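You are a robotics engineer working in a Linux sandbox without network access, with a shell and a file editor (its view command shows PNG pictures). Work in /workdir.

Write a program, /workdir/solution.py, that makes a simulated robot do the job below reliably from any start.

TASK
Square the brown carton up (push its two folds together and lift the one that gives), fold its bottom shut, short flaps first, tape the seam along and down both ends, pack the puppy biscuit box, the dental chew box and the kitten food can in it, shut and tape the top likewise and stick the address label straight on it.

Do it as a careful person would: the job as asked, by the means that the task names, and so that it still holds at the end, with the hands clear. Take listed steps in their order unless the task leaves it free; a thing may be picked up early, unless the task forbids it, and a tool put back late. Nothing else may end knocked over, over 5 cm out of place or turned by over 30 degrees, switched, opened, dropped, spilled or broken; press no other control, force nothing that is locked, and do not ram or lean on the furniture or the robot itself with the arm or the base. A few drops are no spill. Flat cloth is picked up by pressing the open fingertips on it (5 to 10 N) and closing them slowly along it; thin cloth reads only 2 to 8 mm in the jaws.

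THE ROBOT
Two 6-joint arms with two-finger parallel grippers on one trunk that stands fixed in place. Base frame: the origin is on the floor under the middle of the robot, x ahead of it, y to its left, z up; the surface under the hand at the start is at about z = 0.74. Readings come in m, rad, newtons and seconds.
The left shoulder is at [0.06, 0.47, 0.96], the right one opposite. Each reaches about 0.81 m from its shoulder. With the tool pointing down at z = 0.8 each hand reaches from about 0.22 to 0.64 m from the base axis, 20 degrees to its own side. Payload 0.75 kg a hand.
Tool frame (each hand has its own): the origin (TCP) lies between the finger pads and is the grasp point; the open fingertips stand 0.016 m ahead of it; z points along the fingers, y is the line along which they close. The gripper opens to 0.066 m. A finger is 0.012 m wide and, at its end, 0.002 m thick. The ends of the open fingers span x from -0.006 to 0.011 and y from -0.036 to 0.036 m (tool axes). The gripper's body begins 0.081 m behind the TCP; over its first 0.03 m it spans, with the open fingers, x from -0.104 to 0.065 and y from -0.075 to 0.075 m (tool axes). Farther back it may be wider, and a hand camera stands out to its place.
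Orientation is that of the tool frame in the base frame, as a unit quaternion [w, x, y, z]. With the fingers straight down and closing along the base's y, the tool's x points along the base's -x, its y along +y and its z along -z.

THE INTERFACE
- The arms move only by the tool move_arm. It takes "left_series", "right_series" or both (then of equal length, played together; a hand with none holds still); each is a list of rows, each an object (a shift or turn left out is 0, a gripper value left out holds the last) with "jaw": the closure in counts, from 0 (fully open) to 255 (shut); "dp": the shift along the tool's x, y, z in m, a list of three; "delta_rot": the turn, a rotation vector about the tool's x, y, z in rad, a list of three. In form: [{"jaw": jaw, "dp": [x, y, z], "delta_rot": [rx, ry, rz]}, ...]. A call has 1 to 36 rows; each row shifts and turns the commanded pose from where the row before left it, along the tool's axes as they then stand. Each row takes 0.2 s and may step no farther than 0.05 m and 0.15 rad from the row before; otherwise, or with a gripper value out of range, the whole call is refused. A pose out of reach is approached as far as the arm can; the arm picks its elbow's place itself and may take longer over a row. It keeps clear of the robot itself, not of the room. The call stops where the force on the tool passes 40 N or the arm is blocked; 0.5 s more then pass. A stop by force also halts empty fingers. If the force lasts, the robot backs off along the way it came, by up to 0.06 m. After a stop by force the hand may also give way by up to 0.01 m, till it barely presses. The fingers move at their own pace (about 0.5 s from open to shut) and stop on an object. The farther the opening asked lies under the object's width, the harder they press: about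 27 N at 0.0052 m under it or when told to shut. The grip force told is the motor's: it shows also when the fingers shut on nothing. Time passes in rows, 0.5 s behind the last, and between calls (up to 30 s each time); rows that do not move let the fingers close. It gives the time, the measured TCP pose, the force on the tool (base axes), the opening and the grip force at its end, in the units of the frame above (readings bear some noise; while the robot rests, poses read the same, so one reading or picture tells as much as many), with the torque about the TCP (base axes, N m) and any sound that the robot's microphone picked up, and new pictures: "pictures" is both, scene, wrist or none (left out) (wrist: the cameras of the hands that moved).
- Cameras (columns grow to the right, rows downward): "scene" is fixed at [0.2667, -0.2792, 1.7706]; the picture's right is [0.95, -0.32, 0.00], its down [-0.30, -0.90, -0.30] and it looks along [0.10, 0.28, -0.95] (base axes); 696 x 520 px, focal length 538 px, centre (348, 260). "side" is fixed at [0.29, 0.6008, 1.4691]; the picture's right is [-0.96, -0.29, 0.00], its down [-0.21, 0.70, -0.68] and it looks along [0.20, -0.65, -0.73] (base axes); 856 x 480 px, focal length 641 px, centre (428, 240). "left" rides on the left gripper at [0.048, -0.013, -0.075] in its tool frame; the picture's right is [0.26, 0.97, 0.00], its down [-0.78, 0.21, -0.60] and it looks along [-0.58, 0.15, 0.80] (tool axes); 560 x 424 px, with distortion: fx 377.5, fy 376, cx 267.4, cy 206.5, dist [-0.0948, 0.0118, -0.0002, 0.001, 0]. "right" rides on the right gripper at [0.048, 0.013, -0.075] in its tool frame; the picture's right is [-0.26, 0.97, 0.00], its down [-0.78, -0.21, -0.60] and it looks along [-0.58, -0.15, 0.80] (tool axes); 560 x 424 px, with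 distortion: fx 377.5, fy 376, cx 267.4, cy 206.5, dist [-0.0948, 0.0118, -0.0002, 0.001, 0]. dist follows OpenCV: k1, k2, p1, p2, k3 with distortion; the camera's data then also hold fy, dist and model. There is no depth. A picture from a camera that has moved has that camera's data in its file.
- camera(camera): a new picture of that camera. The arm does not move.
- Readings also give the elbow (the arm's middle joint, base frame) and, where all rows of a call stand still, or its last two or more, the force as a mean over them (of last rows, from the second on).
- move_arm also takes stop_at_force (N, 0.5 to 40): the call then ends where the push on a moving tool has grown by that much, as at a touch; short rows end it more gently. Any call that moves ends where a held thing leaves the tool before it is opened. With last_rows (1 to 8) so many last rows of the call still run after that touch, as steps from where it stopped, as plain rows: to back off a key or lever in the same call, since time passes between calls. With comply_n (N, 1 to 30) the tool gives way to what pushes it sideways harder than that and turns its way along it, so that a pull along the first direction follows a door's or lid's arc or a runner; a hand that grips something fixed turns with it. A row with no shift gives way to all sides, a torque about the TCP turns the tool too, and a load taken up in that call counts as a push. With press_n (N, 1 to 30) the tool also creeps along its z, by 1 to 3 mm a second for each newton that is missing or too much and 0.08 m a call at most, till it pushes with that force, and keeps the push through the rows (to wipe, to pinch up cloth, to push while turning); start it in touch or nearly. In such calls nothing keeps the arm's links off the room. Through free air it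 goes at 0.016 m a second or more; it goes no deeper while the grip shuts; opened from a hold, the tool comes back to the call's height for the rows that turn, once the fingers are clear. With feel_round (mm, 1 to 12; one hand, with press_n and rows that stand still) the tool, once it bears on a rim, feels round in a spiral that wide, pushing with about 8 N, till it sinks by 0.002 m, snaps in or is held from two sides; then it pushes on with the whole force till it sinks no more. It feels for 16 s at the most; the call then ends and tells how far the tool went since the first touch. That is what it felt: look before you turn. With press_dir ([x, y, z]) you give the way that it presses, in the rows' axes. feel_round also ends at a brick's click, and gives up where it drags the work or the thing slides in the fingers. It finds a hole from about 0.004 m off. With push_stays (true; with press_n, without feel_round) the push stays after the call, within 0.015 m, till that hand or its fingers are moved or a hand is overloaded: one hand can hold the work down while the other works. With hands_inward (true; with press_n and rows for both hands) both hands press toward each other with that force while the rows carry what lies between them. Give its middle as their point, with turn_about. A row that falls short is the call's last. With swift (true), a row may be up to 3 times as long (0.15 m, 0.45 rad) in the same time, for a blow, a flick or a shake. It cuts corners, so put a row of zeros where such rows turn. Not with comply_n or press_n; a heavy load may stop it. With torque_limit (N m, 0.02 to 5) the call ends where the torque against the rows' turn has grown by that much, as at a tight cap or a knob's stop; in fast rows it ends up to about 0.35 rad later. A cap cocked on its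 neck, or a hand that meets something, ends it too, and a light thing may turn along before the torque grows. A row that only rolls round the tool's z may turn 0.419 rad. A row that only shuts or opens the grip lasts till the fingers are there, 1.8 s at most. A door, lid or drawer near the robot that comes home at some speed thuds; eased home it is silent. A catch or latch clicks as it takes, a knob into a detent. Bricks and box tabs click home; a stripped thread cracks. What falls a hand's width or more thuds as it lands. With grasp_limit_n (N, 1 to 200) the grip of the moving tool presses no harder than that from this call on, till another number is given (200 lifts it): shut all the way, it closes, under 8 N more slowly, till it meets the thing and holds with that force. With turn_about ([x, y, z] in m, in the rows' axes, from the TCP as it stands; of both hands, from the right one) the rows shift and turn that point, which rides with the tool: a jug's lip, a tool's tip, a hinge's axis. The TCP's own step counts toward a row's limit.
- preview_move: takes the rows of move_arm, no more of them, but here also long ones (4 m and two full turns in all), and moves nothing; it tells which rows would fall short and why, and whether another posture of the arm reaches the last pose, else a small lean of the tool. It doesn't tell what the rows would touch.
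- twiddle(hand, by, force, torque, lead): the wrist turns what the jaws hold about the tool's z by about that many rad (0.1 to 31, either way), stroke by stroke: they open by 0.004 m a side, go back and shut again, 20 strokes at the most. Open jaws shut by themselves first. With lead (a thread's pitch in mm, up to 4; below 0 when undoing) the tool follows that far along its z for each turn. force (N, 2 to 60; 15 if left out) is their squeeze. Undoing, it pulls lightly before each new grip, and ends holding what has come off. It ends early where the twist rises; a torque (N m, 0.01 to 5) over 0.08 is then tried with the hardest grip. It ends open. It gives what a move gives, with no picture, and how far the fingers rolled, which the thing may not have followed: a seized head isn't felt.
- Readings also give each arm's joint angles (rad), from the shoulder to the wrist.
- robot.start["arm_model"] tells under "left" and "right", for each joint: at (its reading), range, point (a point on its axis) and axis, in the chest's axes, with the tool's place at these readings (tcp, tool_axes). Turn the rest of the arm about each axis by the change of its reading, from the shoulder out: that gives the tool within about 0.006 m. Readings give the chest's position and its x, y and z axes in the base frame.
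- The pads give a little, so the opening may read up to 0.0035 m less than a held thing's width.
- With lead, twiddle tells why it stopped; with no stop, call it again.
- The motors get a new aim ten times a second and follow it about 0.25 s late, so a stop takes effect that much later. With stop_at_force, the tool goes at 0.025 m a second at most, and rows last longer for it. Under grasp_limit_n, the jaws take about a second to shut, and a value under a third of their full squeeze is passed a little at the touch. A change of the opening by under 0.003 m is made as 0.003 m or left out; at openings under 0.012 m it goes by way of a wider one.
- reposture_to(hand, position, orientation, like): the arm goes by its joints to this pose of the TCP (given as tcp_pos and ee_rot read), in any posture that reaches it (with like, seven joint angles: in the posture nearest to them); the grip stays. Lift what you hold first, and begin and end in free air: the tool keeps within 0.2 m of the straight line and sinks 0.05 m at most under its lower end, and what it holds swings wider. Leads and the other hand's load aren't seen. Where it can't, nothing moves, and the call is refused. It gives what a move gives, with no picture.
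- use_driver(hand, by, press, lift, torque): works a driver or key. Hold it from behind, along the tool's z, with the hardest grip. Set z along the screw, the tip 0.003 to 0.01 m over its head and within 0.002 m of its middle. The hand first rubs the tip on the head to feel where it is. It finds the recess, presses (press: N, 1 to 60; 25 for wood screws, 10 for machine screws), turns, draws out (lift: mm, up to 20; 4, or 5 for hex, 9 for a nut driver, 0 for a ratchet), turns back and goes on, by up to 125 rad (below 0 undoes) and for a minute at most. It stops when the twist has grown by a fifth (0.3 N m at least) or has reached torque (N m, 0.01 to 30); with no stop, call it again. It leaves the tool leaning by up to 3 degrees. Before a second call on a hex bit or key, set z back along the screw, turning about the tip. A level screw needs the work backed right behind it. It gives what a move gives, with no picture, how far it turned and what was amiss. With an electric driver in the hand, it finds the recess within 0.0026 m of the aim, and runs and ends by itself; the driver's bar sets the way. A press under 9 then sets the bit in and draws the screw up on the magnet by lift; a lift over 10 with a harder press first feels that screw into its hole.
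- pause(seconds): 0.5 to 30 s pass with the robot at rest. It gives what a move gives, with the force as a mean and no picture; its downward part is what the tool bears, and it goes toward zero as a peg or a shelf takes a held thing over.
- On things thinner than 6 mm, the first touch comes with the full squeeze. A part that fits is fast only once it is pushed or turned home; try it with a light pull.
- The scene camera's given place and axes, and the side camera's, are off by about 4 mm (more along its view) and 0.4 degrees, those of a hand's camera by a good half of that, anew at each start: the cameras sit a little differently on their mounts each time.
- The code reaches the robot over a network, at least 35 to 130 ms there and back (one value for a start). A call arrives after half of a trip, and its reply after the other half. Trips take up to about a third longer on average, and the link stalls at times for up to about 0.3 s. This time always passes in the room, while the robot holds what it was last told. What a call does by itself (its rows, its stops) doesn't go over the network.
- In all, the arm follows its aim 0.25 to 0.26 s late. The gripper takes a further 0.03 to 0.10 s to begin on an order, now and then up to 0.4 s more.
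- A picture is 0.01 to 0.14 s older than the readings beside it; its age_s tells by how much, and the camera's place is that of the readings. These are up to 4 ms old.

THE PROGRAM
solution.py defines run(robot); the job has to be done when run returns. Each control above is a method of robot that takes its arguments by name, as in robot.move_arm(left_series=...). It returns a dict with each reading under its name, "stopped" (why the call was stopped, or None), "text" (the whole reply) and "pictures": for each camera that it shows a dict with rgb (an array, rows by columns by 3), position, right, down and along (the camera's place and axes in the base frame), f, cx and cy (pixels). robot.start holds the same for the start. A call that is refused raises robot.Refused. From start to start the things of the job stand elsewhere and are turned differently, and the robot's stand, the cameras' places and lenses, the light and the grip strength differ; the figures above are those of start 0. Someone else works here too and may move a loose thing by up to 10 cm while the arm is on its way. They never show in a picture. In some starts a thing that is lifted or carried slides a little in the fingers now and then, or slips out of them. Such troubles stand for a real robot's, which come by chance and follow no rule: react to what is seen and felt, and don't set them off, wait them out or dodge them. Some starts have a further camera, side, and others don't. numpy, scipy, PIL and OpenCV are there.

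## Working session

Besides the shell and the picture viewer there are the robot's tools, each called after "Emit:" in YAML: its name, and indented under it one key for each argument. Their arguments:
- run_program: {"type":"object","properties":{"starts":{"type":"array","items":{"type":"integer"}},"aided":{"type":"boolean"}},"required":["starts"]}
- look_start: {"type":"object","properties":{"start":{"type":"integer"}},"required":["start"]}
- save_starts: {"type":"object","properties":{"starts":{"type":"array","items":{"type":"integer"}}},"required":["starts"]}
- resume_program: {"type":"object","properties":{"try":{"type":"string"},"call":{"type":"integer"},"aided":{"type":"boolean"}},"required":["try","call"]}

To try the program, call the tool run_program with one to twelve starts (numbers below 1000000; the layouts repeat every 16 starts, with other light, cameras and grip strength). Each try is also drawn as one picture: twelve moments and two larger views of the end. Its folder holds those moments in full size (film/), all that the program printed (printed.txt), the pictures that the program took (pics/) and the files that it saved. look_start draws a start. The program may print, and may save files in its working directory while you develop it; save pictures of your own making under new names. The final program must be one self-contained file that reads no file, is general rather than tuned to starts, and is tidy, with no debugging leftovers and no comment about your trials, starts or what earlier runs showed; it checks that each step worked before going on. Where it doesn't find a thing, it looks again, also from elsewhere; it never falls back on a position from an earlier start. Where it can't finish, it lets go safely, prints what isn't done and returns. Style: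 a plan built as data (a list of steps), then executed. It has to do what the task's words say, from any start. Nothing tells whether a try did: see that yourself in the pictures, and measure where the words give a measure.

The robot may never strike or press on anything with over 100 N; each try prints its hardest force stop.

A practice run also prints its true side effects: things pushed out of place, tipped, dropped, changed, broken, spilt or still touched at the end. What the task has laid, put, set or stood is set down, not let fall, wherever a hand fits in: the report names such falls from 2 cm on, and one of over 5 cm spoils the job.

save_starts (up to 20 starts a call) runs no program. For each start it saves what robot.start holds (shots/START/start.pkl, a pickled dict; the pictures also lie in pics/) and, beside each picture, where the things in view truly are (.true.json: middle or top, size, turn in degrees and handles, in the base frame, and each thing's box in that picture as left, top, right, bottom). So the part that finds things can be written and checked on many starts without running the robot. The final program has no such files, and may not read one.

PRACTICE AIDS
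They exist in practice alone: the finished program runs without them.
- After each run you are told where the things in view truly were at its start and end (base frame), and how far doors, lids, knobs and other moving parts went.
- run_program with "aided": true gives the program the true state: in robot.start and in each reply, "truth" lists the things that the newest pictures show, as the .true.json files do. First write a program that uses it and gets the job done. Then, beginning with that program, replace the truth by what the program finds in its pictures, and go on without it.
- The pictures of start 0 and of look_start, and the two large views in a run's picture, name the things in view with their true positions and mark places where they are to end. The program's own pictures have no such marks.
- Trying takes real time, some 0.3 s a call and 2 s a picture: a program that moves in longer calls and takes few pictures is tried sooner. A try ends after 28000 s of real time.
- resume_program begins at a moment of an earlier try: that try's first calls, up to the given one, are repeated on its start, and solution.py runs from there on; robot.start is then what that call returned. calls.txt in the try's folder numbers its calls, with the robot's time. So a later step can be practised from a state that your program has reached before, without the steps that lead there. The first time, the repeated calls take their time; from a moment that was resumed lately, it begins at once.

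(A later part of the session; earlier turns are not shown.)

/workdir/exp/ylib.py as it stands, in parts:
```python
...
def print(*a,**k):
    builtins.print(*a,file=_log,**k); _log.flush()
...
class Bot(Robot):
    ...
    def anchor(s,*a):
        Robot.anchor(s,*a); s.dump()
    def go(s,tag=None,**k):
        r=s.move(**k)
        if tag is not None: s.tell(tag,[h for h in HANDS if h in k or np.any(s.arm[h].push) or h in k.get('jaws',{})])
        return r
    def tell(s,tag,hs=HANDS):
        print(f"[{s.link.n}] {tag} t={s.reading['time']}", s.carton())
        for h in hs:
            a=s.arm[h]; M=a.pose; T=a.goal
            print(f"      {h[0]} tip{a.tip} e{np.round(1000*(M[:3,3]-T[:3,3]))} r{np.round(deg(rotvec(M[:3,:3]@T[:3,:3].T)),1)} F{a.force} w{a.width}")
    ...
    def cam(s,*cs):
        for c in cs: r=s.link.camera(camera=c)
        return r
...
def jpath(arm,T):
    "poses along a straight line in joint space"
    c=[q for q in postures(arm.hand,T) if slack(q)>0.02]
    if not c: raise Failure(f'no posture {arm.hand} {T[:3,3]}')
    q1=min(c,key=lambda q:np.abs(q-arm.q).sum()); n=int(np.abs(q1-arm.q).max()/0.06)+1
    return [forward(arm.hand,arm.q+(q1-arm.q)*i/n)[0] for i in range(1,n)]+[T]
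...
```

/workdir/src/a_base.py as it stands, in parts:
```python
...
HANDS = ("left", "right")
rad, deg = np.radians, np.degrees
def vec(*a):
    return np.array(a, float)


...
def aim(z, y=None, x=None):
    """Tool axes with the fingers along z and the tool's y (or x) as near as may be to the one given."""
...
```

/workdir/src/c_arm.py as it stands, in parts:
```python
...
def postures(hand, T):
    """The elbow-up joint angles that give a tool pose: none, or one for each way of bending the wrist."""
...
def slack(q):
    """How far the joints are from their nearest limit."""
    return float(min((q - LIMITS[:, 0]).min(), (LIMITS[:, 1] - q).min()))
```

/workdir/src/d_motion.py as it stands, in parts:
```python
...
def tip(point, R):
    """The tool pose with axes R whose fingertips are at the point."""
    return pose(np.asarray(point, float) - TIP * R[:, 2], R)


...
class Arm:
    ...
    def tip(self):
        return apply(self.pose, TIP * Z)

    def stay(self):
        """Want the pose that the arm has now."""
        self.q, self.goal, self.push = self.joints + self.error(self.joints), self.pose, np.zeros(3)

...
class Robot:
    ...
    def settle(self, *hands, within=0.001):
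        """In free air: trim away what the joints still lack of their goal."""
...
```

```bash
cd /workdir; cat src/d_motion.py exp/ylib.py mk.sh exp/e18.py; cat last.sh mont.py
```

```text
TIP = 0.016
TABLE = 0.74
OPEN, SHUT = 0.066, 0.0
STIFFNESS = vec(80, 225, 165, 65, 85, 28)
FRICTION = vec(4.2, 4.0, 4.0, 2.0, 1.8, 4.8) / 1000
FRICTION_PER_LOAD = vec(0, 0.48, 0.4, 0, 0, 0)
SAG = np.array([[0, 11, 0, 0, 0, 0], [0, 24, 19, 0, 0, 0], [0, 19, 9, 35, 24, 0]]) / 1000


class Failure(Exception):
    """A step could not be done."""


def tip(point, R):
    """The tool pose with axes R whose fingertips are at the point."""
    return pose(np.asarray(point, float) - TIP * R[:, 2], R)


def shifted(T, by):
    return pose(T[:3, 3] + by, T[:3, :3])


def levers(hand, q):
    """The tool pose and a function that gives the joint torques of a force at a point."""
    T, elbow, wrist = forward(hand, q)
    level, fore = rz(q[0])[:, 1], rz(q[0]) @ ry(q[1] + q[2])
    axes = np.array([Z, level, level, fore[:, 2], (fore @ rz(q[3]))[:, 1], T[:3, 2]])
    pivots = np.array([SHOULDER[hand], SHOULDER[hand], elbow, wrist, wrist, wrist])
    return T, (elbow, wrist, T[:3, 3]), lambda point, force: (np.cross(point - pivots, force) * axes).sum(1)


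class Arm:
    """One soft arm. It leads each wanted pose by the sag and the friction of its joints, and by the wanted push."""

    def __init__(self, hand, reading):
        self.hand = hand
        self.zero, self.flex, self.play = np.zeros((3, 6))
        self.way, self.trim = np.zeros((2, 6))
        self.push, self.load, self.opening = np.zeros(3), (0.0, np.zeros(3)), OPEN
        self.read(reading)
        self.sent = self.read_pose
        self.stay()

    def read(self, reading):
        h = self.hand
        self.read_pose = pose(reading[h + "_tcp_pos"], from_quat(reading[h + "_ee_rot"]))
        self.joints = np.array(reading[h + "_joint angles"])[[0, 1, 3, 4, 5, 6]] * MIRROR[h]
        self.force, self.width = np.array(reading[h + "_wrist_force"]), reading[h + "_width"]

    def weight_lag(self, q):
        T, points, torque = levers(self.hand, q)
        lag = sum(sag * torque(point, Z) for sag, point in zip(SAG, points))
        return lag + torque(apply(T, self.load[1]), 9.81 * self.load[0] * Z) / STIFFNESS

    def error(self, q):
        """How far the joints truly stand from their readings."""
        lag = self.weight_lag(q)
        return self.zero - self.flex * lag - self.play * np.tanh(lag / 0.0005)

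    @property
    def pose(self):
        return forward(self.hand, self.joints + self.error(self.joints))[0]

    @property
    def tip(self):
        return apply(self.pose, TIP * Z)

    def stay(self):
        """Want the pose that the arm has now."""
        self.q, self.goal, self.push = self.joints + self.error(self.joints), self.pose, np.zeros(3)

    def follow(self, T, q):
        """The joint angles for a pose, going on from q."""
        near = [q + wrap(p - q) for p in postures(self.hand, T)]
        near = min(near, key=lambda p: np.abs(p - q).sum()) if near else None
        if near is None or slack(near) < 0.01:
            raise Failure(f"the {self.hand} arm cannot reach {T[:3, 3].round(3)}")
        return near

    def lead(self, q, way, push):
        """The pose to command so that the joints come to q and the fingertips push as wanted."""
        T, _, torque = levers(self.hand, q)
        lag = self.weight_lag(q)
        lag = lag + way * (FRICTION + FRICTION_PER_LOAD * np.abs(lag)) + torque(apply(T, TIP * Z), push) / STIFFNESS
        return forward(self.hand, q - self.error(q) + lag + self.trim)[0]

    def track(self, stations):
        """The arm's states (goal, q, way, push, sent) along a list of (pose, push)."""
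        states, q, way = [], self.q, self.way
        for T, push in stations:
            q, last = self.follow(T, q), q
            way = np.clip(way + (q - last) / 0.002, -1, 1)
            states.append((T, q, way, push, self.lead(q, way, push)))
        return states


class Robot:
    """Both arms and the cameras."""

    def __init__(self, link):
        self.link, self.reading = link, link.start
        self.arm = {hand: Arm(hand, link.start) for hand in HANDS}
        self.left, self.right = self.arm["left"], self.arm["right"]

    def take(self, reading):
        self.reading = reading
        for arm in self.arm.values():
            arm.read(reading)

    def move(self, left=(), right=(), push=None, jaws=None, speed=0.025, turn=0.1, **options):
        """Take the hands through their poses together. push and jaws give a hand its push (N) and its opening (m).

        Both hands get rows in every call, since an idle one would let its push go. Returns why it stopped, or None.
        """
        paths = {h: [self.arm[h].goal] + ([p] if isinstance(p, np.ndarray) else list(p))
                 for h, p in zip(HANDS, (left, right))}
        legs = max(2, *map(len, paths.values()))
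        paths = {h: p + p[-1:] * (legs - len(p)) for h, p in paths.items()}
        pushes = {h: (a.push, np.asarray((push or {}).get(h, a.push), float)) for h, a in self.arm.items()}
        stations = {h: [] for h in HANDS}
        for leg in range(legs - 1):
            gaps = [gap(p[leg], p[leg + 1]) for p in paths.values()]
            rows = max(max(d / speed, a / turn) for d, a in gaps)
            if leg == 0:
                rows = max(rows, *(np.linalg.norm(b - a) / 4 for a, b in pushes.values()))
            rows = max(1, math.ceil(rows - 1e-6))
            for s in np.arange(1, rows + 1) / rows:
                for h, (a, b) in pushes.items():
                    stations[h].append((between(paths[h][leg], paths[h][leg + 1], s), b if leg else a + s * (b - a)))
        states = {h: self.arm[h].track(stations[h]) for h in HANDS}
        for hand, opening in (jaws or {}).items():
            self.arm[hand].opening = opening
        for first in range(0, len(states["left"]), 36):
            stopped = self.play({h: s[first:first + 36] for h, s in states.items()}, options)
            if stopped:
                return stopped
        return None

    def play(self, states, options):
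        series = {}
        for hand, arm in self.arm.items():
            poses = [arm.sent] + [state[-1] for state in states[hand]]
            steps = [inv(A) @ B for A, B in zip(poses, poses[1:])]
            jaw = int(round(255 * (1 - arm.opening / OPEN)))
            series[hand + "_series"] = [{"jaw": jaw, "dp": D[:3, 3].round(7).tolist(),
                                         "delta_rot": rotvec(D[:3, :3]).round(7).tolist()} for D in steps]
        self.take(self.link.move_arm(**series, **options))
        stopped = self.reading["stopped"] or ("fell short" if "approached as far" in self.reading["text"] else None)
        for hand, arm in self.arm.items():
            if stopped:
                arm.sent = arm.read_pose
                arm.stay()
            else:
                arm.goal, arm.q, arm.way, arm.push, arm.sent = states[hand][-1]
        return stopped

    def settle(self, *hands, within=0.001):
        """In free air: trim away what the joints still lack of their goal."""
        for _ in range(3):
            off = [self.arm[h] for h in hands if gap(self.arm[h].pose, self.arm[h].goal)[0] > within]
            if not off:
                return
            for arm in off:
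                lack = arm.q - arm.joints - arm.error(arm.joints)
                arm.trim += lack
                arm.way = np.where(np.abs(lack) > 0.0016, np.sign(lack), arm.way)
            self.move()

    def anchor(self, hand, T=None):
        """In free air: go to a pose by the joints, after which the commanded pose is known exactly."""
        arm = self.arm[hand]
        T = arm.goal if T is None else T
        q = arm.follow(T, arm.q)
        arm.way, arm.trim, arm.push = np.clip(arm.way + (q - arm.q) / 0.002, -1, 1), np.zeros(6), np.zeros(3)
        sent = arm.lead(q, arm.way, arm.push)
        like = np.insert(q * MIRROR[hand], 2, 0.0).tolist()
        self.take(self.link.reposture_to(hand=hand, position=sent[:3, 3].tolist(), orientation=to_quat(sent[:3, :3]),
                                         like=like))
        arm.goal, arm.q, arm.sent = T, q, sent

np.set_printoptions(suppress=True, precision=3, linewidth=200)
import pickle, builtins
_log=open('log.txt','w')
def print(*a,**k):
    builtins.print(*a,file=_log,**k); _log.flush()
STATE=[]
class Link:
    def __init__(s,robot): s._r=robot; s.start=robot.start; s.n=N0; s.Refused=robot.Refused; s.last=robot.start
    def __getattr__(s,name):
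        f=getattr(s._r,name)
        def call(**k):
            r=f(**k); s.n+=1
            if 'truth' in r and name!='camera': s.last=r
            for l in r['text'].split('\n'):
                if name!='camera' and ':' in l and not any(w in l.split(':')[0] for w in ('time','tcp_pos','ee_rot','wrist_force','moment','width','finger_force','joint angles','elbow','chest','allow a turn','stops so far','mean force','truth')): print('   TXT',s.n,l[:170])
            return r
        return call
class Bot(Robot):
    def __init__(s,robot):
        Robot.__init__(s,Link(robot))
        if STATE0:
            for h in HANDS: s.arm[h].__dict__.update(STATE0[h]); s.arm[h].read(robot.start)
            s.mem=STATE0.get('mem',{})
        else: s.mem={}
    def dump(s):
        STATE.append((s.link.n,{**{h:dict(s.arm[h].__dict__) for h in HANDS},'mem':s.mem})); STATE[-1]=pickle.loads(pickle.dumps(STATE[-1])); pickle.dump(STATE,open('state.pkl','wb'))
    def play(s,*a):
        r=Robot.play(s,*a); s.dump(); return r
    def anchor(s,*a):
        Robot.anchor(s,*a); s.dump()
    def go(s,tag=None,**k):
        r=s.move(**k)
        if tag is not None: s.tell(tag,[h for h in HANDS if h in k or np.any(s.arm[h].push) or h in k.get('jaws',{})])
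        return r
    def tell(s,tag,hs=HANDS):
        print(f"[{s.link.n}] {tag} t={s.reading['time']}", s.carton())
        for h in hs:
            a=s.arm[h]; M=a.pose; T=a.goal
            print(f"      {h[0]} tip{a.tip} e{np.round(1000*(M[:3,3]-T[:3,3]))} r{np.round(deg(rotvec(M[:3,:3]@T[:3,:3].T)),1)} F{a.force} w{a.width}")
    def truth(s): return {t['name']:t for t in s.link.last.get('truth',[])}
    def carton(s):
        T=s.truth(); o=''
        if 'brown carton' in T: c=T['brown carton']; o=f"C{c['centre']} yaw{c['yaw']} tilt{c['tilt']} "
        for n,t in sorted(T.items()):
            if n.startswith('brown carton') and 'now' in t and ('wall' in n or abs(t['now'])>1.5): o+=''.join(w[0] for w in n.split()[2:])+f"={t['now']:.1f} "
        return o
    def cam(s,*cs):
        for c in cs: r=s.link.camera(camera=c)
        return r
    def wait(s,t,tag='wait'):
        for i in range(int(t/7.2)+1):
            s.move(left=[s.left.goal]*max(1,min(36,int((t-7.2*i)/0.2))))
        s.tell(tag,())
def up(T,*d): return shifted(T,vec(*d))
def mount(h):
    s=1 if h=='left' else -1
    u,_,vt=np.linalg.svd(np.array([[0.2588*s,0.9659,0],[-0.776,0.208*s,-0.596],[-0.5757,0.1543*s,0.803]]).T)
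    return pose([0.048,-0.013*s,-0.075],u@vt)
def jpath(arm,T):
    "poses along a straight line in joint space"
    c=[q for q in postures(arm.hand,T) if slack(q)>0.02]
    if not c: raise Failure(f'no posture {arm.hand} {T[:3,3]}')
    q1=min(c,key=lambda q:np.abs(q-arm.q).sum()); n=int(np.abs(q1-arm.q).max()/0.06)+1
    return [forward(arm.hand,arm.q+(q1-arm.q)*i/n)[0] for i in range(1,n)]+[T]
def run(robot):
    try: main(Bot(robot))
    except Failure as e: print('FAIL',e)
#!/bin/sh
# mk.sh exp [run call]
cd /workdir; cat src/[a-w]_*.py > solution.py
python3 - "$2" "$3" >> solution.py <<'PY'
import sys,pickle,glob,base64
if sys.argv[1]:
    g=sys.argv[1]; g=g if '_' in g else '%03d_*'%int(g)
    d=pickle.load(open(glob.glob('runs/'+g)[0]+'/state.pkl','rb'))
    e=[e for e in d if e[0]<=int(sys.argv[2])][-1]
    print('import pickle,base64; STATE0=pickle.loads(base64.b64decode(%r)); N0=%s'%(base64.b64encode(pickle.dumps(e[1])),sys.argv[2]))
else: print('STATE0=None; N0=0')
PY
cat exp/ylib.py exp/$1.py >> solution.py; python3 -m py_compile solution.py
def main(b):
    rng=np.random.default_rng(3); out=[]
    def snap(c):
        p=b.cam(c)['pictures'][c]; out.append(dict(cam=c,pic=p,q=b.arm[c].joints.copy() if c in HANDS else None,way=b.arm[c].way.copy() if c in HANDS else None))
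    park={'left':pose([0.25,0.40,1.02],aim(-Z,y=Y)),'right':pose([0.25,-0.45,1.02],aim(-Z,y=Y))}
    for h in HANDS: b.anchor(h,park[h])
    b.tell('park'); snap('scene'); snap('side')
    for h in HANDS:
        a=b.arm[h]; k=0; sg=1 if h=='left' else -1
        while k<16:
            eye=vec(rng.uniform(0.28,0.5),sg*rng.uniform(-0.02 if sg>0 else 0.1,0.42),rng.uniform(0.98,1.12))
            at=vec(rng.uniform(0.36,0.52),rng.uniform(-0.25,0.2) if sg>0 else rng.uniform(-0.4,0.1),0.74)
            T=pose(eye,aim(at-eye,x=[0.01,1,0.02])@rz(rng.uniform(0,6.3)))@inv(mount(h))
            c=[q for q in postures(h,T) if slack(q)>0.25 and q[4]>0.25 and abs(q[3])<1.9]
            if not c or T[2,3]<0.92 or T[2,2]>-0.5 or forward(h,c[0])[2][0]<0.24: continue
            P=[forward(h,a.q+(c[0]-a.q)*s)[0] for s in np.linspace(0,1,int(np.abs(c[0]-a.q).max()/0.06)+2)[1:]]
            if min(p[2,3] for p in P)<0.91 or max(p[0,3] for p in P)>0.56: continue
            if b.go(**{h:P},speed=0.03,tag='view'): b.anchor(h)
            snap(h); k+=1
        b.go(**{h:jpath(a,park[h])})
    pickle.dump(out,open('views.pkl','wb'))
#!/bin/sh
ls -d /workdir/runs/* | sort | tail -1
#!/usr/bin/env python3
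"""mont.py out.png cols scale files... : labelled contact sheet"""
import sys,os
from PIL import Image, ImageDraw
out,cols,sc=sys.argv[1],int(sys.argv[2]),float(sys.argv[3]); fs=sys.argv[4:]
ims=[]
for f in fs:
    crop=None
    if '@' in f: f,c=f.split('@'); crop=tuple(map(int,c.split(',')))
    im=Image.open(f).convert('RGB')
    if crop: im=im.crop(crop)
    im=im.resize((int(im.width*sc),int(im.height*sc)),Image.LANCZOS)
    d=ImageDraw.Draw(im); d.rectangle((0,0,150,12),fill='black'); d.text((2,0),f.split('/')[-3][-9:]+' '+os.path.basename(f)[:-4] if f.count('/')>1 else os.path.basename(f),fill='yellow'); ims.append(im)
w=max(i.width for i in ims); h=max(i.height for i in ims); rows=(len(ims)+cols-1)//cols
W=Image.new('RGB',(w*cols,h*rows))
for k,i in enumerate(ims): W.paste(i,((k%cols)*w,(k//cols)*h))
W.save(out)
```

View /workdir/start0/pics/000_scene.png

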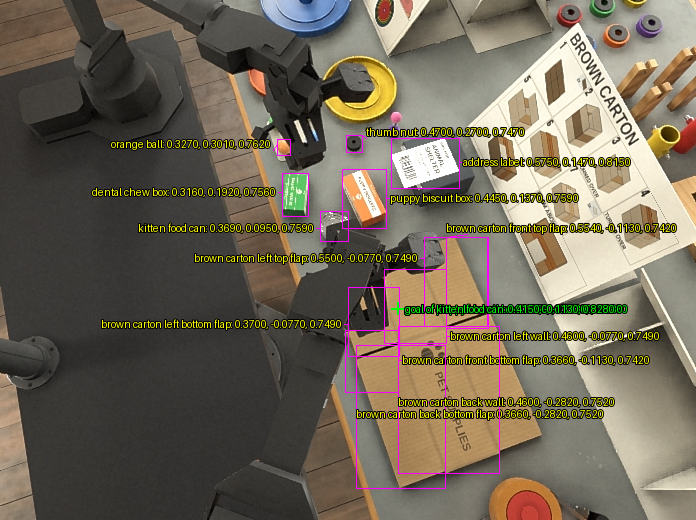

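View /workdir/start0/pics/000_side.png

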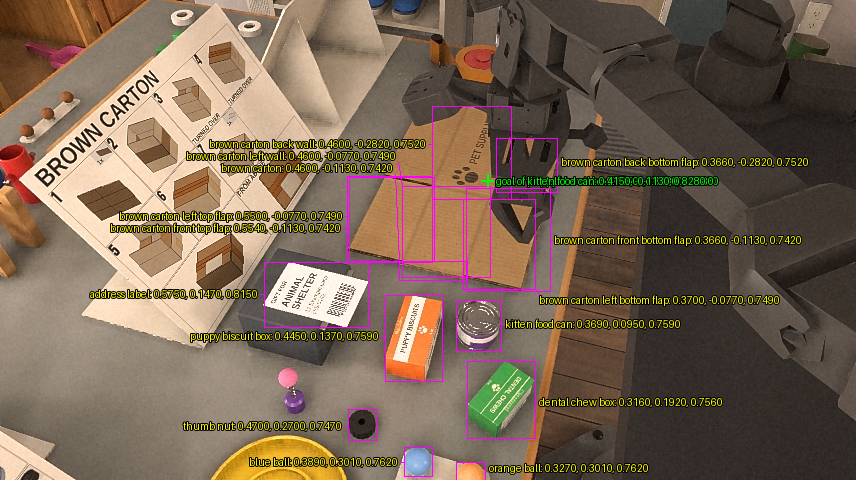

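```bash
cd /workdir; python3 -c "
import json
d=json.load(open('shots/0/pics/000_scene.true.json'))
for t in (d if isinstance(d,list) else d.get('things',d)):
    print(t)
" | cut -c1-420; cat exp/e11.py
```

```text
{'name': 'brown carton', 'centre': [0.46, -0.113, 0.742], 'size': [0.24, 0.101, 0.004], 'yaw': -90.0, 'tilt': 0, 'foot_top_z': [0.74, 0.743]}
{'name': 'puppy biscuit box', 'centre': [0.445, 0.137, 0.759], 'size': [0.105, 0.052, 0.038], 'yaw': -86.0, 'tilt': 0, 'foot_top_z': [0.74, 0.778], 'box': [342, 169, 386, 228]}
{'name': 'brown carton inside', 'top': [0.415, -0.113, 0.828], 'size': [0.228, 0.158], 'yaw': -90.0}
{'name': 'dental chew box', 'centre': [0.316, 0.192, 0.756], 'size': [0.08, 0.045, 0.032], 'yaw': 68.0, 'tilt': 0, 'foot_top_z': [0.74, 0.772], 'box': [282, 173, 308, 216]}
{'name': 'kitten food can', 'centre': [0.369, 0.095, 0.759], 'size': [0.056, 0.056, 0.038], 'yaw': -88.0, 'tilt': 0, 'foot_top_z': [0.74, 0.778], 'box': [320, 211, 348, 241]}
{'name': 'address label', 'centre': [0.575, 0.147, 0.815], 'size': [0.076, 0.114, 0.0], 'yaw': -90.0, 'tilt': 0, 'foot_top_z': [0.814, 0.816], 'box': [391, 138, 459, 188]}
{'name': 'brown carton left bottom flap', 'centre': [0.37, -0.077, 0.749], 'handles': [[0.335, -0.105, 0.75]], 'moves': 'turns', 'axis': [0.0, -1.0, 0.03], 'pivot': [0.413, -0.077, 0.749], 'now': 0.0, 'shut_open': [90.0, 0.0], 'box': [348, 287, 399, 356]}
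{'name': 'brown carton front bottom flap', 'centre': [0.366, -0.113, 0.742], 'handles': [[0.331, -0.074, 0.742]], 'moves': 'turns', 'axis': [0.0, 1.0, 0.0], 'pivot': [0.409, -0.113, 0.742], 'now': 0.0, 'shut_open': [90.0, 0.0], 'box': [345, 330, 398, 392]}
{'name': 'brown carton left wall', 'centre': [0.46, -0.077, 0.749], 'moves': 'turns', 'axis': [-1.0, 0.0, 0.0], 'pivot': [0.46, -0.162, 0.75], 'now': 2.0, 'shut_open': [90.0, 0.0], 'box': [384, 269, 446, 343]}
{'name': 'orange ball', 'centre': [0.327, 0.301, 0.762], 'size': [0.032, 0.032, 0.032], 'yaw': -90.0, 'tilt': 0, 'foot_top_z': [0.746, 0.778], 'box': [277, 139, 290, 155]}
{'name': 'brown carton back bottom flap', 'centre': [0.366, -0.282, 0.752], 'handles': [[0.331, -0.321, 0.752]], 'moves': 'turns', 'axis': [0.0, -1.0, 0.0], 'pivot': [0.409, -0.282, 0.752], 'now': 0.0, 'shut_open': [90.0, 0.0], 'box': [356, 345, 445, 488]}
{'name': 'blue ball', 'centre': [0.389, 0.301, 0.762], 'size': [0.032, 0.032, 0.032], 'yaw': -90.0, 'tilt': 0, 'foot_top_z': [0.746, 0.778]}
{'name': 'brown carton back wall', 'centre': [0.46, -0.282, 0.752], 'moves': 'turns', 'axis': [-1.0, 0.0, 0.0], 'pivot': [0.46, -0.402, 0.75], 'now': 178.0, 'shut_open': [90.0, 0.0], 'box': [398, 326, 499, 473]}
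{'name': 'brown carton left top flap', 'centre': [0.55, -0.077, 0.749], 'handles': [[0.585, -0.077, 0.749]], 'moves': 'turns', 'axis': [0.0, 1.0, -0.03], 'pivot': [0.507, -0.077, 0.749], 'now': 0.0, 'shut_open': [90.0, 0.0], 'box': [424, 237, 487, 326]}
{'name': 'brown carton front top flap', 'centre': [0.554, -0.113, 0.742], 'handles': [[0.589, -0.113, 0.742]], 'moves': 'turns', 'axis': [0.0, -1.0, 0.0], 'pivot': [0.511, -0.113, 0.742], 'now': 0.0, 'shut_open': [90.0, 0.0], 'box': [446, 237, 488, 328]}
{'name': 'thumb nut', 'centre': [0.47, 0.27, 0.747], 'size': [0.032, 0.032, 0.014], 'yaw': -90.0, 'tilt': 0, 'foot_top_z': [0.74, 0.754], 'box': [346, 135, 362, 152]}
def settle(b,h,T,axes=(1,1,1),tol=0.0012,n=5):
    for i in range(n):
        e=(T[:3,3]-b.at(h)[:3,3])*vec(*axes)
        if np.abs(e).max()<tol: break
        b.go(**{h:up(b.cmd[h],*np.clip(e,-0.008,0.008))},quiet=True)
    b.tell(f'settled {i}',(h,))
def run(robot):
    b=Bot(robot)
    RL=aim([0.38,-0.5,-1],y=X); RR=aim([0,0.1,-1],y=Y); y0=-0.09
    b.go(left=tip([0.305,y0,0.80],RL),jl=255,right=tip([0.42,-0.42,0.82],RR),jr=255,w=0.14)
    b.go(left=tip([0.305,y0,0.755],RL),right=tip([0.42,-0.42,0.76],RR),v=0.02,quiet=True)
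    b.go(left=up(b.cmd['left'],0,0,-0.04),v=0.004,stop_at_force=4,tag='ltouch')
    z0=b.at('left')[2,3]; T=b.at('left')
    b.go(right=up(b.cmd['right'],0,0,-0.04),v=0.004,stop_at_force=4,tag='rtouch')
    zr=b.at('right')[2,3]; TR=b.at('right')
    b.go(left=up(b.cmd['left'],0,0,0.01),right=up(b.cmd['right'],0,0,0.007),tag='lift')
    settle(b,'left',up(T,0,0,0.0065),(0,0,1))
    for k in range(3):
        b.go(left=up(b.cmd['left'],0.011,0,0),v=0.004,quiet=True)
        settle(b,'left',up(T,0,0,0.0065),(0,0,1))
    b.go(left=up(b.cmd['left'],0,0,-0.025),v=0.004,tag='pin',pictures='wrist')
    b.cam('side')
    b.go(right=up(b.cmd['right'],0,0.04,0),v=0.004,stop_at_force=4,tag='fold')
    T0=b.cmd['right']
    for t in (8,16,30,45):
        b.go(right=up(T0,0,0.004+0.17*(1-math.cos(rad(t))),0.17*(math.sin(rad(t))-0.035)),v=0.008,tag=f'arc {t}')
    b.cam('side'); b.cam('scene')
```

```bash
cd /workdir; cat >> exp/ylib.py <<'E'
Z0={'left':vec(15.17,-4.95,-2.27,-29.08,21.53,-30.16)/1000,'right':vec(1.39,-9.27,7.67,12.01,-14.95,42.18)/1000}
def cal0(b):
    for h in HANDS: b.arm[h].zero=Z0[h]; b.arm[h].stay()
def jgo(b,tag=None,**k):
    for h in HANDS:
        if h in k: k[h]=jpath(b.arm[h],k[h])
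    return b.go(tag=tag,**k)
E
cat > exp/e19.py <<'E'
def main(b):
    cal0(b)
    for h in HANDS: b.anchor(h)
    RL=aim([0.5,-0.55,-1],x=[-0.3,1,0]); RR=aim([0.1,0.5,-1],y=Y); y0=-0.10
    for R in (aim([0.5,-0.55,-1],x=Y),aim([0.5,-0.55,-1],x=-Y)): print([(q,slack(q)) for q in postures('left',tip([0.32,y0,0.75],R))])
    RL=aim([0.5,-0.55,-1],x=vec(-0.55,-0.5,0))
    RL=aim([0.5,-0.55,-1],y=[1,0,0.0])
    print(RL,[(q,slack(q)) for q in postures('left',tip([0.32,y0,0.75],RL))])
    jgo(b,'pre',left=tip([0.31,y0,0.79],RL),right=tip([0.37,-0.42,0.80],RR),jaws={'left':0,'right':0})
    b.go('low',left=tip([0.312,y0,0.750],RL),right=tip([0.37,-0.415,0.7445],RR),speed=0.01); b.settle('left','right'); b.tell('settled')
    b.go('in',left=tip([0.326,y0,0.750],RL),speed=0.003)
    b.go('pin',left=tip([0.326,y0,0.7455],RL),push={'left':[0,0,-14]},speed=0.003)
    b.cam('left','side')
    b.go('under',right=tip([0.37,-0.396,0.7445],RR),speed=0.003)
    for t in (4,8,12,16,22,30):
        b.go(f'arc {t}',right=tip([0.37,-0.233-0.163*math.cos(rad(t)),0.7445+0.163*math.sin(rad(t-2))],RR),push={'right':[0,2,1]},speed=0.004)
        if t in (12,30): b.cam('side')
    b.cam('scene','right')
E
./mk.sh e19
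```

```text
(no output)
```

Emit:
run_program:
  starts: [0]
  aided: true

```text
start 0: the program ran to its end; ended at 27 s after 22 calls; force stops 0; side effects: none; picture: runs/022_start0/film.png
truly, at the start (base frame, m): brown carton middle [0.46, -0.113, 0.742], turned -90.0 degrees; puppy biscuit box middle [0.445, 0.137, 0.759], turned -86.0 degrees; brown carton inside top [0.415, -0.113, 0.828], turned -90.0 degrees; dental chew box middle [0.316, 0.192, 0.756], turned 68.0 degrees; kitten food can middle [0.369, 0.095, 0.759], turned -88.0 degrees; address label middle [0.575, 0.147, 0.815], turned -90.0 degrees; brown carton left bottom flap middle [0.37, -0.077, 0.749], turned to 0.0 degrees (shut 90.0, open 0.0); brown carton front bottom flap middle [0.366, -0.113, 0.742], turned to 0.0 degrees (shut 90.0, open 0.0); brown carton left wall middle [0.46, -0.077, 0.749], turned to 2.0 degrees (shut 90.0, open 0.0); orange ball middle [0.327, 0.301, 0.762], turned -90.0 degrees; brown carton back bottom flap middle [0.366, -0.282, 0.752], turned to 0.0 degrees (shut 90.0, open 0.0); blue ball middle [0.389, 0.301, 0.762], turned -90.0 degrees; brown carton back wall middle [0.46, -0.282, 0.752], turned to 178.0 degrees (shut 90.0, open 0.0); brown carton left top flap middle [0.55, -0.077, 0.749], turned to 0.0 degrees (shut 90.0, open 0.0); brown carton front top flap middle [0.554, -0.113, 0.742], turned to 0.0 degrees (shut 90.0, open 0.0); thumb nut middle [0.47, 0.27, 0.747], turned -90.0 degrees
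truly, at the end (base frame, m): brown carton middle [0.462, -0.11, 0.742], turned -91.0 degrees; puppy biscuit box middle [0.445, 0.137, 0.759], turned -86.0 degrees; brown carton inside top [0.418, -0.109, 0.828], turned -91.0 degrees; dental chew box middle [0.316, 0.192, 0.756], turned 68.0 degrees; kitten food can middle [0.369, 0.095, 0.759], turned -88.0 degrees; address label middle [0.575, 0.147, 0.815], turned -90.0 degrees; brown carton front bottom flap middle [0.368, -0.108, 0.742], turned to 0.0 degrees (shut 90.0, open 0.0); brown carton left bottom flap middle [0.373, -0.073, 0.749], turned to 0.0 degrees (shut 90.0, open 0.0); brown carton right bottom flap middle [0.369, -0.313, 0.745], turned to 0.0 degrees (shut 90.0, open 0.0); brown carton back bottom flap middle [0.366, -0.278, 0.752], turned to 0.0 degrees (shut 90.0, open 0.0); brown carton left wall middle [0.463, -0.075, 0.749], turned to 2.0 degrees (shut 90.0, open 0.0); brown carton back wall middle [0.459, -0.28, 0.752], turned to 178.0 degrees (shut 90.0, open 0.0); red tape gun middle [0.474, -0.515, 0.769], turned 5.0 degrees; brown carton back top flap middle [0.553, -0.281, 0.752], turned to 0.0 degrees (shut 90.0, open 0.0); brown carton left top flap middle [0.553, -0.076, 0.749], turned to 0.0 degrees (shut 90.0, open 0.0); brown carton front top flap middle [0.556, -0.111, 0.742], turned to 0.0 degrees (shut 90.0, open 0.0)
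truly, parts that move: brown carton left bottom flap turns from 90 (shut) to 0 (open) degrees: 0 at the start, 0 to 0 on the way, 0 at the end; brown carton front bottom flap turns from 90 (shut) to 0 (open) degrees: 0 at the start, 0 to 0 on the way, 0 at the end; brown carton left wall turns from 90 (shut) to 0 (open) degrees: 2 at the start, 2 to 2 on the way, 2 at the end; brown carton back bottom flap turns from 90 (shut) to 0 (open) degrees: 0 at the start, 0 to 0 on the way, 0 at the end; brown carton back wall turns from 90 (shut) to 0 (open) degrees: 178 at the start, 178 to 178 on the way, 178 at the end; brown carton left top flap turns from 90 (shut) to 0 (open) degrees: 0 at the start, 0 to 0 on the way, 0 at the end; brown carton front top flap turns from 90 (shut) to 0 (open) degrees: 0 at the start, 0 to 0 on the way, 0 at the end; brown carton back top flap turns from 90 (shut) to 0 (open) degrees: 0 at the start, 0 to 0 on the way, 0 at the end
```

```bash
cd /workdir; d=$(./last.sh); cat $d/log.txt; ls $d/pics | grep png; ./mont.py v/m.png 3 0.6 $d/pics/*.png
```

```text
[(array([-1.221,  0.872,  1.358,  0.651,  0.381, -0.084]), 0.34772511882258517), (array([-1.221,  0.872,  1.358, -2.491, -0.381,  3.057]), -0.007180954493887448)]
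[(array([-1.221,  0.872,  1.358,  0.651,  0.381,  3.057]), -0.007180954493887892), (array([-1.221,  0.872,  1.358, -2.491, -0.381, -0.084]), 0.34772511882258517)]
[[ 0.     0.916  0.401]
 [ 0.876  0.193 -0.441]
 [-0.482  0.352 -0.803]] [(array([-1.221,  0.872,  1.358,  0.651,  0.381, -0.302]), 0.34772511882258517), (array([-1.221,  0.872,  1.358, -2.491, -0.381,  2.84 ]), 0.21004399014660802)]
[3] pre t=8.1 C[0.46, -0.113, 0.742] yaw-90.0 tilt0 bw=178.0 lw=2.0 
      l tip[ 0.309 -0.1    0.788] e[-1.  0. -2.] r[ 0.4  0.1 -0.1] F[-0.8  0.8  1.4] w0.0
      r tip[ 0.372 -0.419  0.801] e[2. 1. 1.] r[-0.1 -0.2  0.3] F[ 2.9 -0.8 -2. ] w0.0
[4] low t=10.0 C[0.46, -0.113, 0.742] yaw-90.0 tilt0 bw=178.0 lw=2.0 
      l tip[ 0.311 -0.1    0.75 ] e[-1.  0.  0.] r[ 0.4 -0.2 -0.5] F[-0.8  4.5  2.3] w0.0
      r tip[ 0.369 -0.414  0.743] e[-1.  1. -1.] r[-0.   0.2 -0.1] F[-0.7 -0.6  1.6] w0.0
[7] settled t=12.6 C[0.46, -0.113, 0.742] yaw-90.0 tilt0 bw=178.0 lw=2.0 
      l tip[ 0.311 -0.098  0.746] e[-1.  2. -4.] r[0.2 0.3 0.7] F[0.1 3.6 1.4] w0.0
      r tip[ 0.37  -0.415  0.743] e[-0. -0. -1.] r[ 0.2 -0.1  0.2] F[ 0.  -0.4  1.4] w0.0
[8] in t=14.3 C[0.46, -0.113, 0.742] yaw-90.0 tilt0 bw=178.0 lw=2.0 
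      l tip[ 0.324 -0.1    0.745] e[-2. -0. -5.] r[0.4 0.5 0.2] F[-1.5  4.9  1.7] w0.0
[9] pin t=15.7 C[0.461, -0.113, 0.742] yaw-90.0 tilt0 bw=178.0 lw=2.0 
      l tip[ 0.324 -0.1    0.744] e[-2. -0. -2.] r[ 0.3 -0.   0.2] F[-4.1  6.  22.2] w0.0
[12] under t=18.0 C[0.461, -0.112, 0.742] yaw-90.0 tilt0 bw=178.0 lw=2.0 
      l tip[ 0.325 -0.1    0.744] e[-1. -0. -1.] r[ 0.3 -0.2  0.1] F[-3.6  6.3 23.9] w0.0
      r tip[ 0.369 -0.397  0.744] e[-1. -1. -1.] r[0.1 0.2 0.3] F[ 0.9 -1.1 -1.4] w0.0
[13] arc 4 t=19.0 C[0.462, -0.11, 0.742] yaw-91.0 tilt0 bw=178.0 lw=2.0 
      l tip[ 0.325 -0.1    0.744] e[-1. -0. -1.] r[ 0.3 -0.2  0.1] F[-3.6  5.7 24.9] w0.0
      r tip[ 0.37  -0.394  0.752] e[0. 2. 2.] r[ 0.2 -0.1  0.5] F[ 1.4 -0.5 -3.1] w0.0
[14] arc 8 t=20.3 C[0.462, -0.11, 0.742] yaw-91.0 tilt0 bw=178.0 lw=2.0 
      l tip[ 0.325 -0.1    0.744] e[-1. -0. -1.] r[ 0.3 -0.2  0.1] F[-3.6  5.8 24.1] w0.0
      r tip[ 0.37  -0.392  0.763] e[-0.  2.  1.] r[0.3 0.1 0.5] F[ 2.5 -0.1 -3. ] w0.0
[15] arc 12 t=21.5 C[0.462, -0.11, 0.742] yaw-91.0 tilt0 bw=178.0 lw=2.0 
      l tip[ 0.325 -0.1    0.744] e[-1. -0. -1.] r[ 0.3 -0.2  0.1] F[-3.3  6.3 23.8] w0.0
      r tip[ 0.369 -0.39   0.774] e[-1.  2.  1.] r[0.3 0.  0.6] F[ 2.   0.  -2.2] w0.0
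[17] arc 16 t=22.9 C[0.462, -0.11, 0.742] yaw-91.0 tilt0 bw=178.0 lw=2.0 
      l tip[ 0.325 -0.1    0.744] e[-1. -0. -1.] r[ 0.3 -0.2  0.1] F[-3.4  5.8 24.4] w0.0
      r tip[ 0.369 -0.387  0.785] e[-1.  2.  1.] r[0.3 0.1 0.6] F[ 1.1 -0.9 -2. ] w0.0
[18] arc 22 t=24.5 C[0.462, -0.11, 0.742] yaw-91.0 tilt0 bw=178.0 lw=2.0 
      l tip[ 0.325 -0.1    0.744] e[-1. -0. -1.] r[ 0.3 -0.2  0.1] F[-2.   5.9 23.1] w0.0
      r tip[ 0.371 -0.383  0.802] e[1. 2. 2.] r[ 0.1 -0.3  0.1] F[-0.1 -0.7 -2.4] w0.0
[19] arc 30 t=26.4 C[0.462, -0.11, 0.742] yaw-91.0 tilt0 bw=178.0 lw=2.0 
      l tip[ 0.325 -0.1    0.744] e[-1. -0. -1.] r[ 0.3 -0.2  0.1] F[-3.9  5.5 23.2] w0.0
      r tip[ 0.369 -0.373  0.822] e[-1.  1.  1.] r[ 0.2 -0.1  0.3] F[-0.9  0.6 -2.4] w0.0
000_left.png
000_right.png
000_scene.png
000_side.png
012_left.png
013_side.png
019_side.png
024_side.png
025_scene.png
026_right.png
```

```bash
cd /workdir; d=$(./last.sh); ./mont.py v/m.png 2 1.0 $d/pics/012_left.png $d/pics/013_side.png@300,50,856,400
```

```text
(no output)
```

View /workdir/v/m.png

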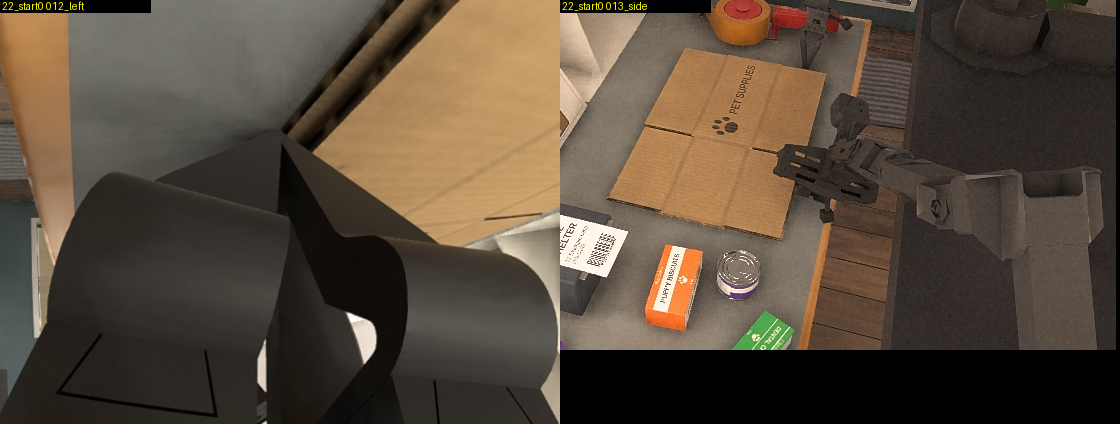

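```bash
cd /workdir; cat > exp/e19.py <<'E'
def main(b):
    cal0(b)
    for h in HANDS: b.anchor(h)
    RR=aim([0.1,0.6,-1],y=Y); y0=-0.10
    RL=aim([0.5,-0.55,-1],y=[1,0,0.0])
    jgo(b,None,left=tip([0.31,y0,0.79],RL),right=tip([0.36,-0.42,0.80],RR),jaws={'left':0,'right':0})
    b.go('low',left=tip([0.312,y0,0.752],RL),right=tip([0.36,-0.415,0.744],RR),speed=0.01)
    b.go('in',left=tip([0.329,y0,0.752],RL),speed=0.003)
    b.go('pin',left=tip([0.328,y0,0.748],RL),push={'left':[0,0,-12]},speed=0.003)
    b.cam('left')
    b.go('under',right=tip([0.36,-0.395,0.744],RR),speed=0.003)
    for t in (4,8,12,16,22,30):
        b.go(f'arc {t}',right=tip([0.36,-0.233-0.162*math.cos(rad(t)),0.744+0.163*math.sin(rad(t-2))],RR),push={'right':[0,2,1]},speed=0.004)
        if t in (12,30): b.cam('side')
    b.cam('right')
E
./mk.sh e19
```

```text
(no output)
```

Emit:
run_program:
  starts: [0]
  aided: true

```text
start 0: the program ran to its end; ended at 25 s after 17 calls; force stops 0; side effects: wj carton right bottom is still touched; wj carton front bottom is still touched; picture: runs/023_start0/film.png
truly, at the start (base frame, m): brown carton middle [0.46, -0.113, 0.742], turned -90.0 degrees; puppy biscuit box middle [0.445, 0.137, 0.759], turned -86.0 degrees; brown carton inside top [0.415, -0.113, 0.828], turned -90.0 degrees; dental chew box middle [0.316, 0.192, 0.756], turned 68.0 degrees; kitten food can middle [0.369, 0.095, 0.759], turned -88.0 degrees; address label middle [0.575, 0.147, 0.815], turned -90.0 degrees; brown carton left bottom flap middle [0.37, -0.077, 0.749], turned to 0.0 degrees (shut 90.0, open 0.0); brown carton front bottom flap middle [0.366, -0.113, 0.742], turned to 0.0 degrees (shut 90.0, open 0.0); brown carton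 left wall middle [0.46, -0.077, 0.749], turned to 2.0 degrees (shut 90.0, open 0.0); orange ball middle [0.327, 0.301, 0.762], turned -90.0 degrees; brown carton back bottom flap middle [0.366, -0.282, 0.752], turned to 0.0 degrees (shut 90.0, open 0.0); blue ball middle [0.389, 0.301, 0.762], turned -90.0 degrees; brown carton back wall middle [0.46, -0.282, 0.752], turned to 178.0 degrees (shut 90.0, open 0.0); brown carton left top flap middle [0.55, -0.077, 0.749], turned to 0.0 degrees (shut 90.0, open 0.0); brown carton front top flap middle [0.554, -0.113, 0.742], turned to 0.0 degrees (shut 90.0, open 0.0); thumb nut middle [0.47, 0.27, 0.747], turned -90.0 degrees
truly, at the end (base frame, m): brown carton middle [0.461, -0.112, 0.742], turned -90.0 degrees; puppy biscuit box middle [0.445, 0.137, 0.759], turned -86.0 degrees; brown carton inside top [0.416, -0.112, 0.829], turned -90.0 degrees; dental chew box middle [0.316, 0.192, 0.756], turned 68.0 degrees; kitten food can middle [0.369, 0.095, 0.759], turned -88.0 degrees; address label middle [0.575, 0.147, 0.815], turned -90.0 degrees; brown carton front bottom flap middle [0.367, -0.112, 0.742], turned to -0.0 degrees (shut 90.0, open 0.0); brown carton left bottom flap middle [0.371, -0.066, 0.786], turned to 0.4 degrees (shut 90.0, open 0.0); brown carton right bottom flap middle [0.371, -0.307, 0.784], turned to 1.8 degrees (shut 90.0, open 0.0); brown carton back bottom flap middle [0.367, -0.261, 0.828], turned to -0.3 degrees (shut 90.0, open 0.0); brown carton left wall middle [0.461, -0.066, 0.786], turned to 28.8 degrees (shut 90.0, open 0.0); brown carton back wall middle [0.461, -0.261, 0.828], turned to 151.2 degrees (shut 90.0, open 0.0); red tape gun middle [0.474, -0.515, 0.769], turned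 5.0 degrees; brown carton right top flap middle [0.551, -0.308, 0.783], turned to -0.0 degrees (shut 90.0, open 0.0); brown carton left top flap middle [0.551, -0.066, 0.786], turned to 0.0 degrees (shut 90.0, open 0.0); brown carton back top flap middle [0.555, -0.261, 0.828], turned to 0.0 degrees (shut 90.0, open 0.0)
truly, parts that move: brown carton left bottom flap turns from 90 (shut) to 0 (open) degrees: 0 at the start, 0 to 0.4 on the way, 0.4 at the end; brown carton front bottom flap turns from 90 (shut) to 0 (open) degrees: 0 at the start, 0 to 0 on the way, -0 at the end; brown carton left wall turns from 90 (shut) to 0 (open) degrees: 2 at the start, 2 to 28.8 on the way, 28.8 at the end; brown carton back bottom flap turns from 90 (shut) to 0 (open) degrees: 0 at the start, -0.3 to 0 on the way, -0.3 at the end; brown carton back wall turns from 90 (shut) to 0 (open) degrees: 178 at the start, 151.2 to 178 on the way, 151.2 at the end; brown carton left top flap turns from 90 (shut) to 0 (open) degrees: 0 at the start, 0 to 0 on the way, 0 at the end; brown carton front top flap turns from 90 (shut) to 0 (open) degrees: 0 at the start, 0 to 0 on the way, 0 at the end; brown carton back top flap turns from 90 (shut) to 0 (open) degrees: 0 at the start, 0 to 0 on the way, 0 at the end
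```

```bash
cd /workdir; d=$(./last.sh); cat $d/log.txt; ./mont.py v/m.png 2 0.8 $(ls $d/pics/*.png | tail -n +5)
```

```text
[4] low t=10.5 C[0.46, -0.113, 0.742] yaw-90.0 tilt0 bw=178.0 lw=2.0 
      l tip[ 0.311 -0.1    0.752] e[-1.  0. -0.] r[ 0.2 -0.3 -0.3] F[-0.8  4.5  2.3] w0.0
      r tip[ 0.358 -0.413  0.743] e[-2.  2. -1.] r[-0.1  0.6  0.1] F[-2.1 -0.3  1.8] w0.0
[5] in t=12.4 C[0.46, -0.113, 0.742] yaw-90.0 tilt0 bw=178.0 lw=2.0 
      l tip[ 0.328 -0.1    0.751] e[-1. -0. -1.] r[-0.1  0.  -0.1] F[-1.4  4.   1.8] w0.0
[6] pin t=13.6 C[0.461, -0.113, 0.742] yaw-90.0 tilt0 bw=178.0 lw=2.0 
      l tip[ 0.328 -0.098  0.746] e[ 0.  2. -2.] r[ 0.4 -0.  -0.1] F[-0.2  1.3 15.1] w0.0
[8] under t=15.8 C[0.461, -0.113, 0.742] yaw-90.0 tilt0 bw=178.0 lw=2.0 
      l tip[ 0.328 -0.098  0.746] e[ 0.  2. -2.] r[ 0.4 -0.1 -0.2] F[-0.3  0.3 15.7] w0.0
      r tip[ 0.361 -0.397  0.744] e[ 1. -2. -0.] r[ 0.1 -0.  -0.6] F[ 1.6 -2.5 -1.1] w0.0
[9] arc 4 t=16.8 C[0.461, -0.113, 0.742] yaw-90.0 tilt0 bw=176.1 lw=3.9 
      l tip[ 0.328 -0.098  0.746] e[ 0.  2. -2.] r[ 0.4 -0.1 -0.2] F[-1.2  1.5 16.4] w0.0
      r tip[ 0.361 -0.397  0.75 ] e[ 1. -3.  1.] r[-0.2 -0.  -0.3] F[ 2.  -2.7 -3.3] w0.0
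[10] arc 8 t=18.1 C[0.461, -0.113, 0.742] yaw-90.0 tilt0 bw=172.6 lw=7.4 
      l tip[ 0.328 -0.098  0.746] e[ 0.  2. -2.] r[ 0.4 -0.1 -0.2] F[ 0.   0.6 15.6] w0.0
      r tip[ 0.36  -0.396  0.76 ] e[ 0. -3. -1.] r[-0.1  0.1 -0.1] F[ 0.3 -3.1 -3.7] w0.0
[11] arc 12 t=19.3 C[0.461, -0.112, 0.742] yaw-90.0 tilt0 bw=168.5 lw=11.5 
      l tip[ 0.328 -0.098  0.746] e[ 0.  2. -2.] r[ 0.4 -0.1 -0.2] F[-0.5 -0.3 15.5] w0.0
      r tip[ 0.361 -0.394  0.772] e[ 1. -3.  0.] r[-0.2 -0.1 -0.2] F[ 1.4 -4.2 -3.9] w0.0
[13] arc 16 t=20.6 C[0.461, -0.112, 0.742] yaw-90.0 tilt0 bw=164.6 lw=15.4 
      l tip[ 0.328 -0.098  0.746] e[ 0.  2. -2.] r[ 0.4 -0.2 -0.2] F[-0.2  0.3 16.6] w0.0
      r tip[ 0.361 -0.392  0.784] e[ 1. -3.  0.] r[-0.  -0.  -0.1] F[ 2.4 -3.8 -3.5] w0.0
[14] arc 22 t=22.5 C[0.461, -0.112, 0.742] yaw-90.0 tilt0 bw=159.0 lw=21.0 
      l tip[ 0.328 -0.098  0.746] e[ 0.  2. -2.] r[ 0.4 -0.2 -0.2] F[-0.3  1.1 15.9] w0.0
      r tip[ 0.36  -0.387  0.8  ] e[ 0. -3. -0.] r[-0.3  0.  -0.5] F[ 0.9 -3.7 -3.3] w0.0
[15] arc 30 t=24.3 C[0.461, -0.112, 0.742] yaw-90.0 tilt0 bw=151.3 lw=28.7 
      l tip[ 0.328 -0.098  0.746] e[ 0.  2. -2.] r[ 0.4 -0.1 -0.1] F[-0.7 -0.4 15.1] w0.0
      r tip[ 0.361 -0.377  0.82 ] e[ 1. -4. -1.] r[-0.2  0.1 -0.5] F[-0.5 -4.1 -1.5] w0.0
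```

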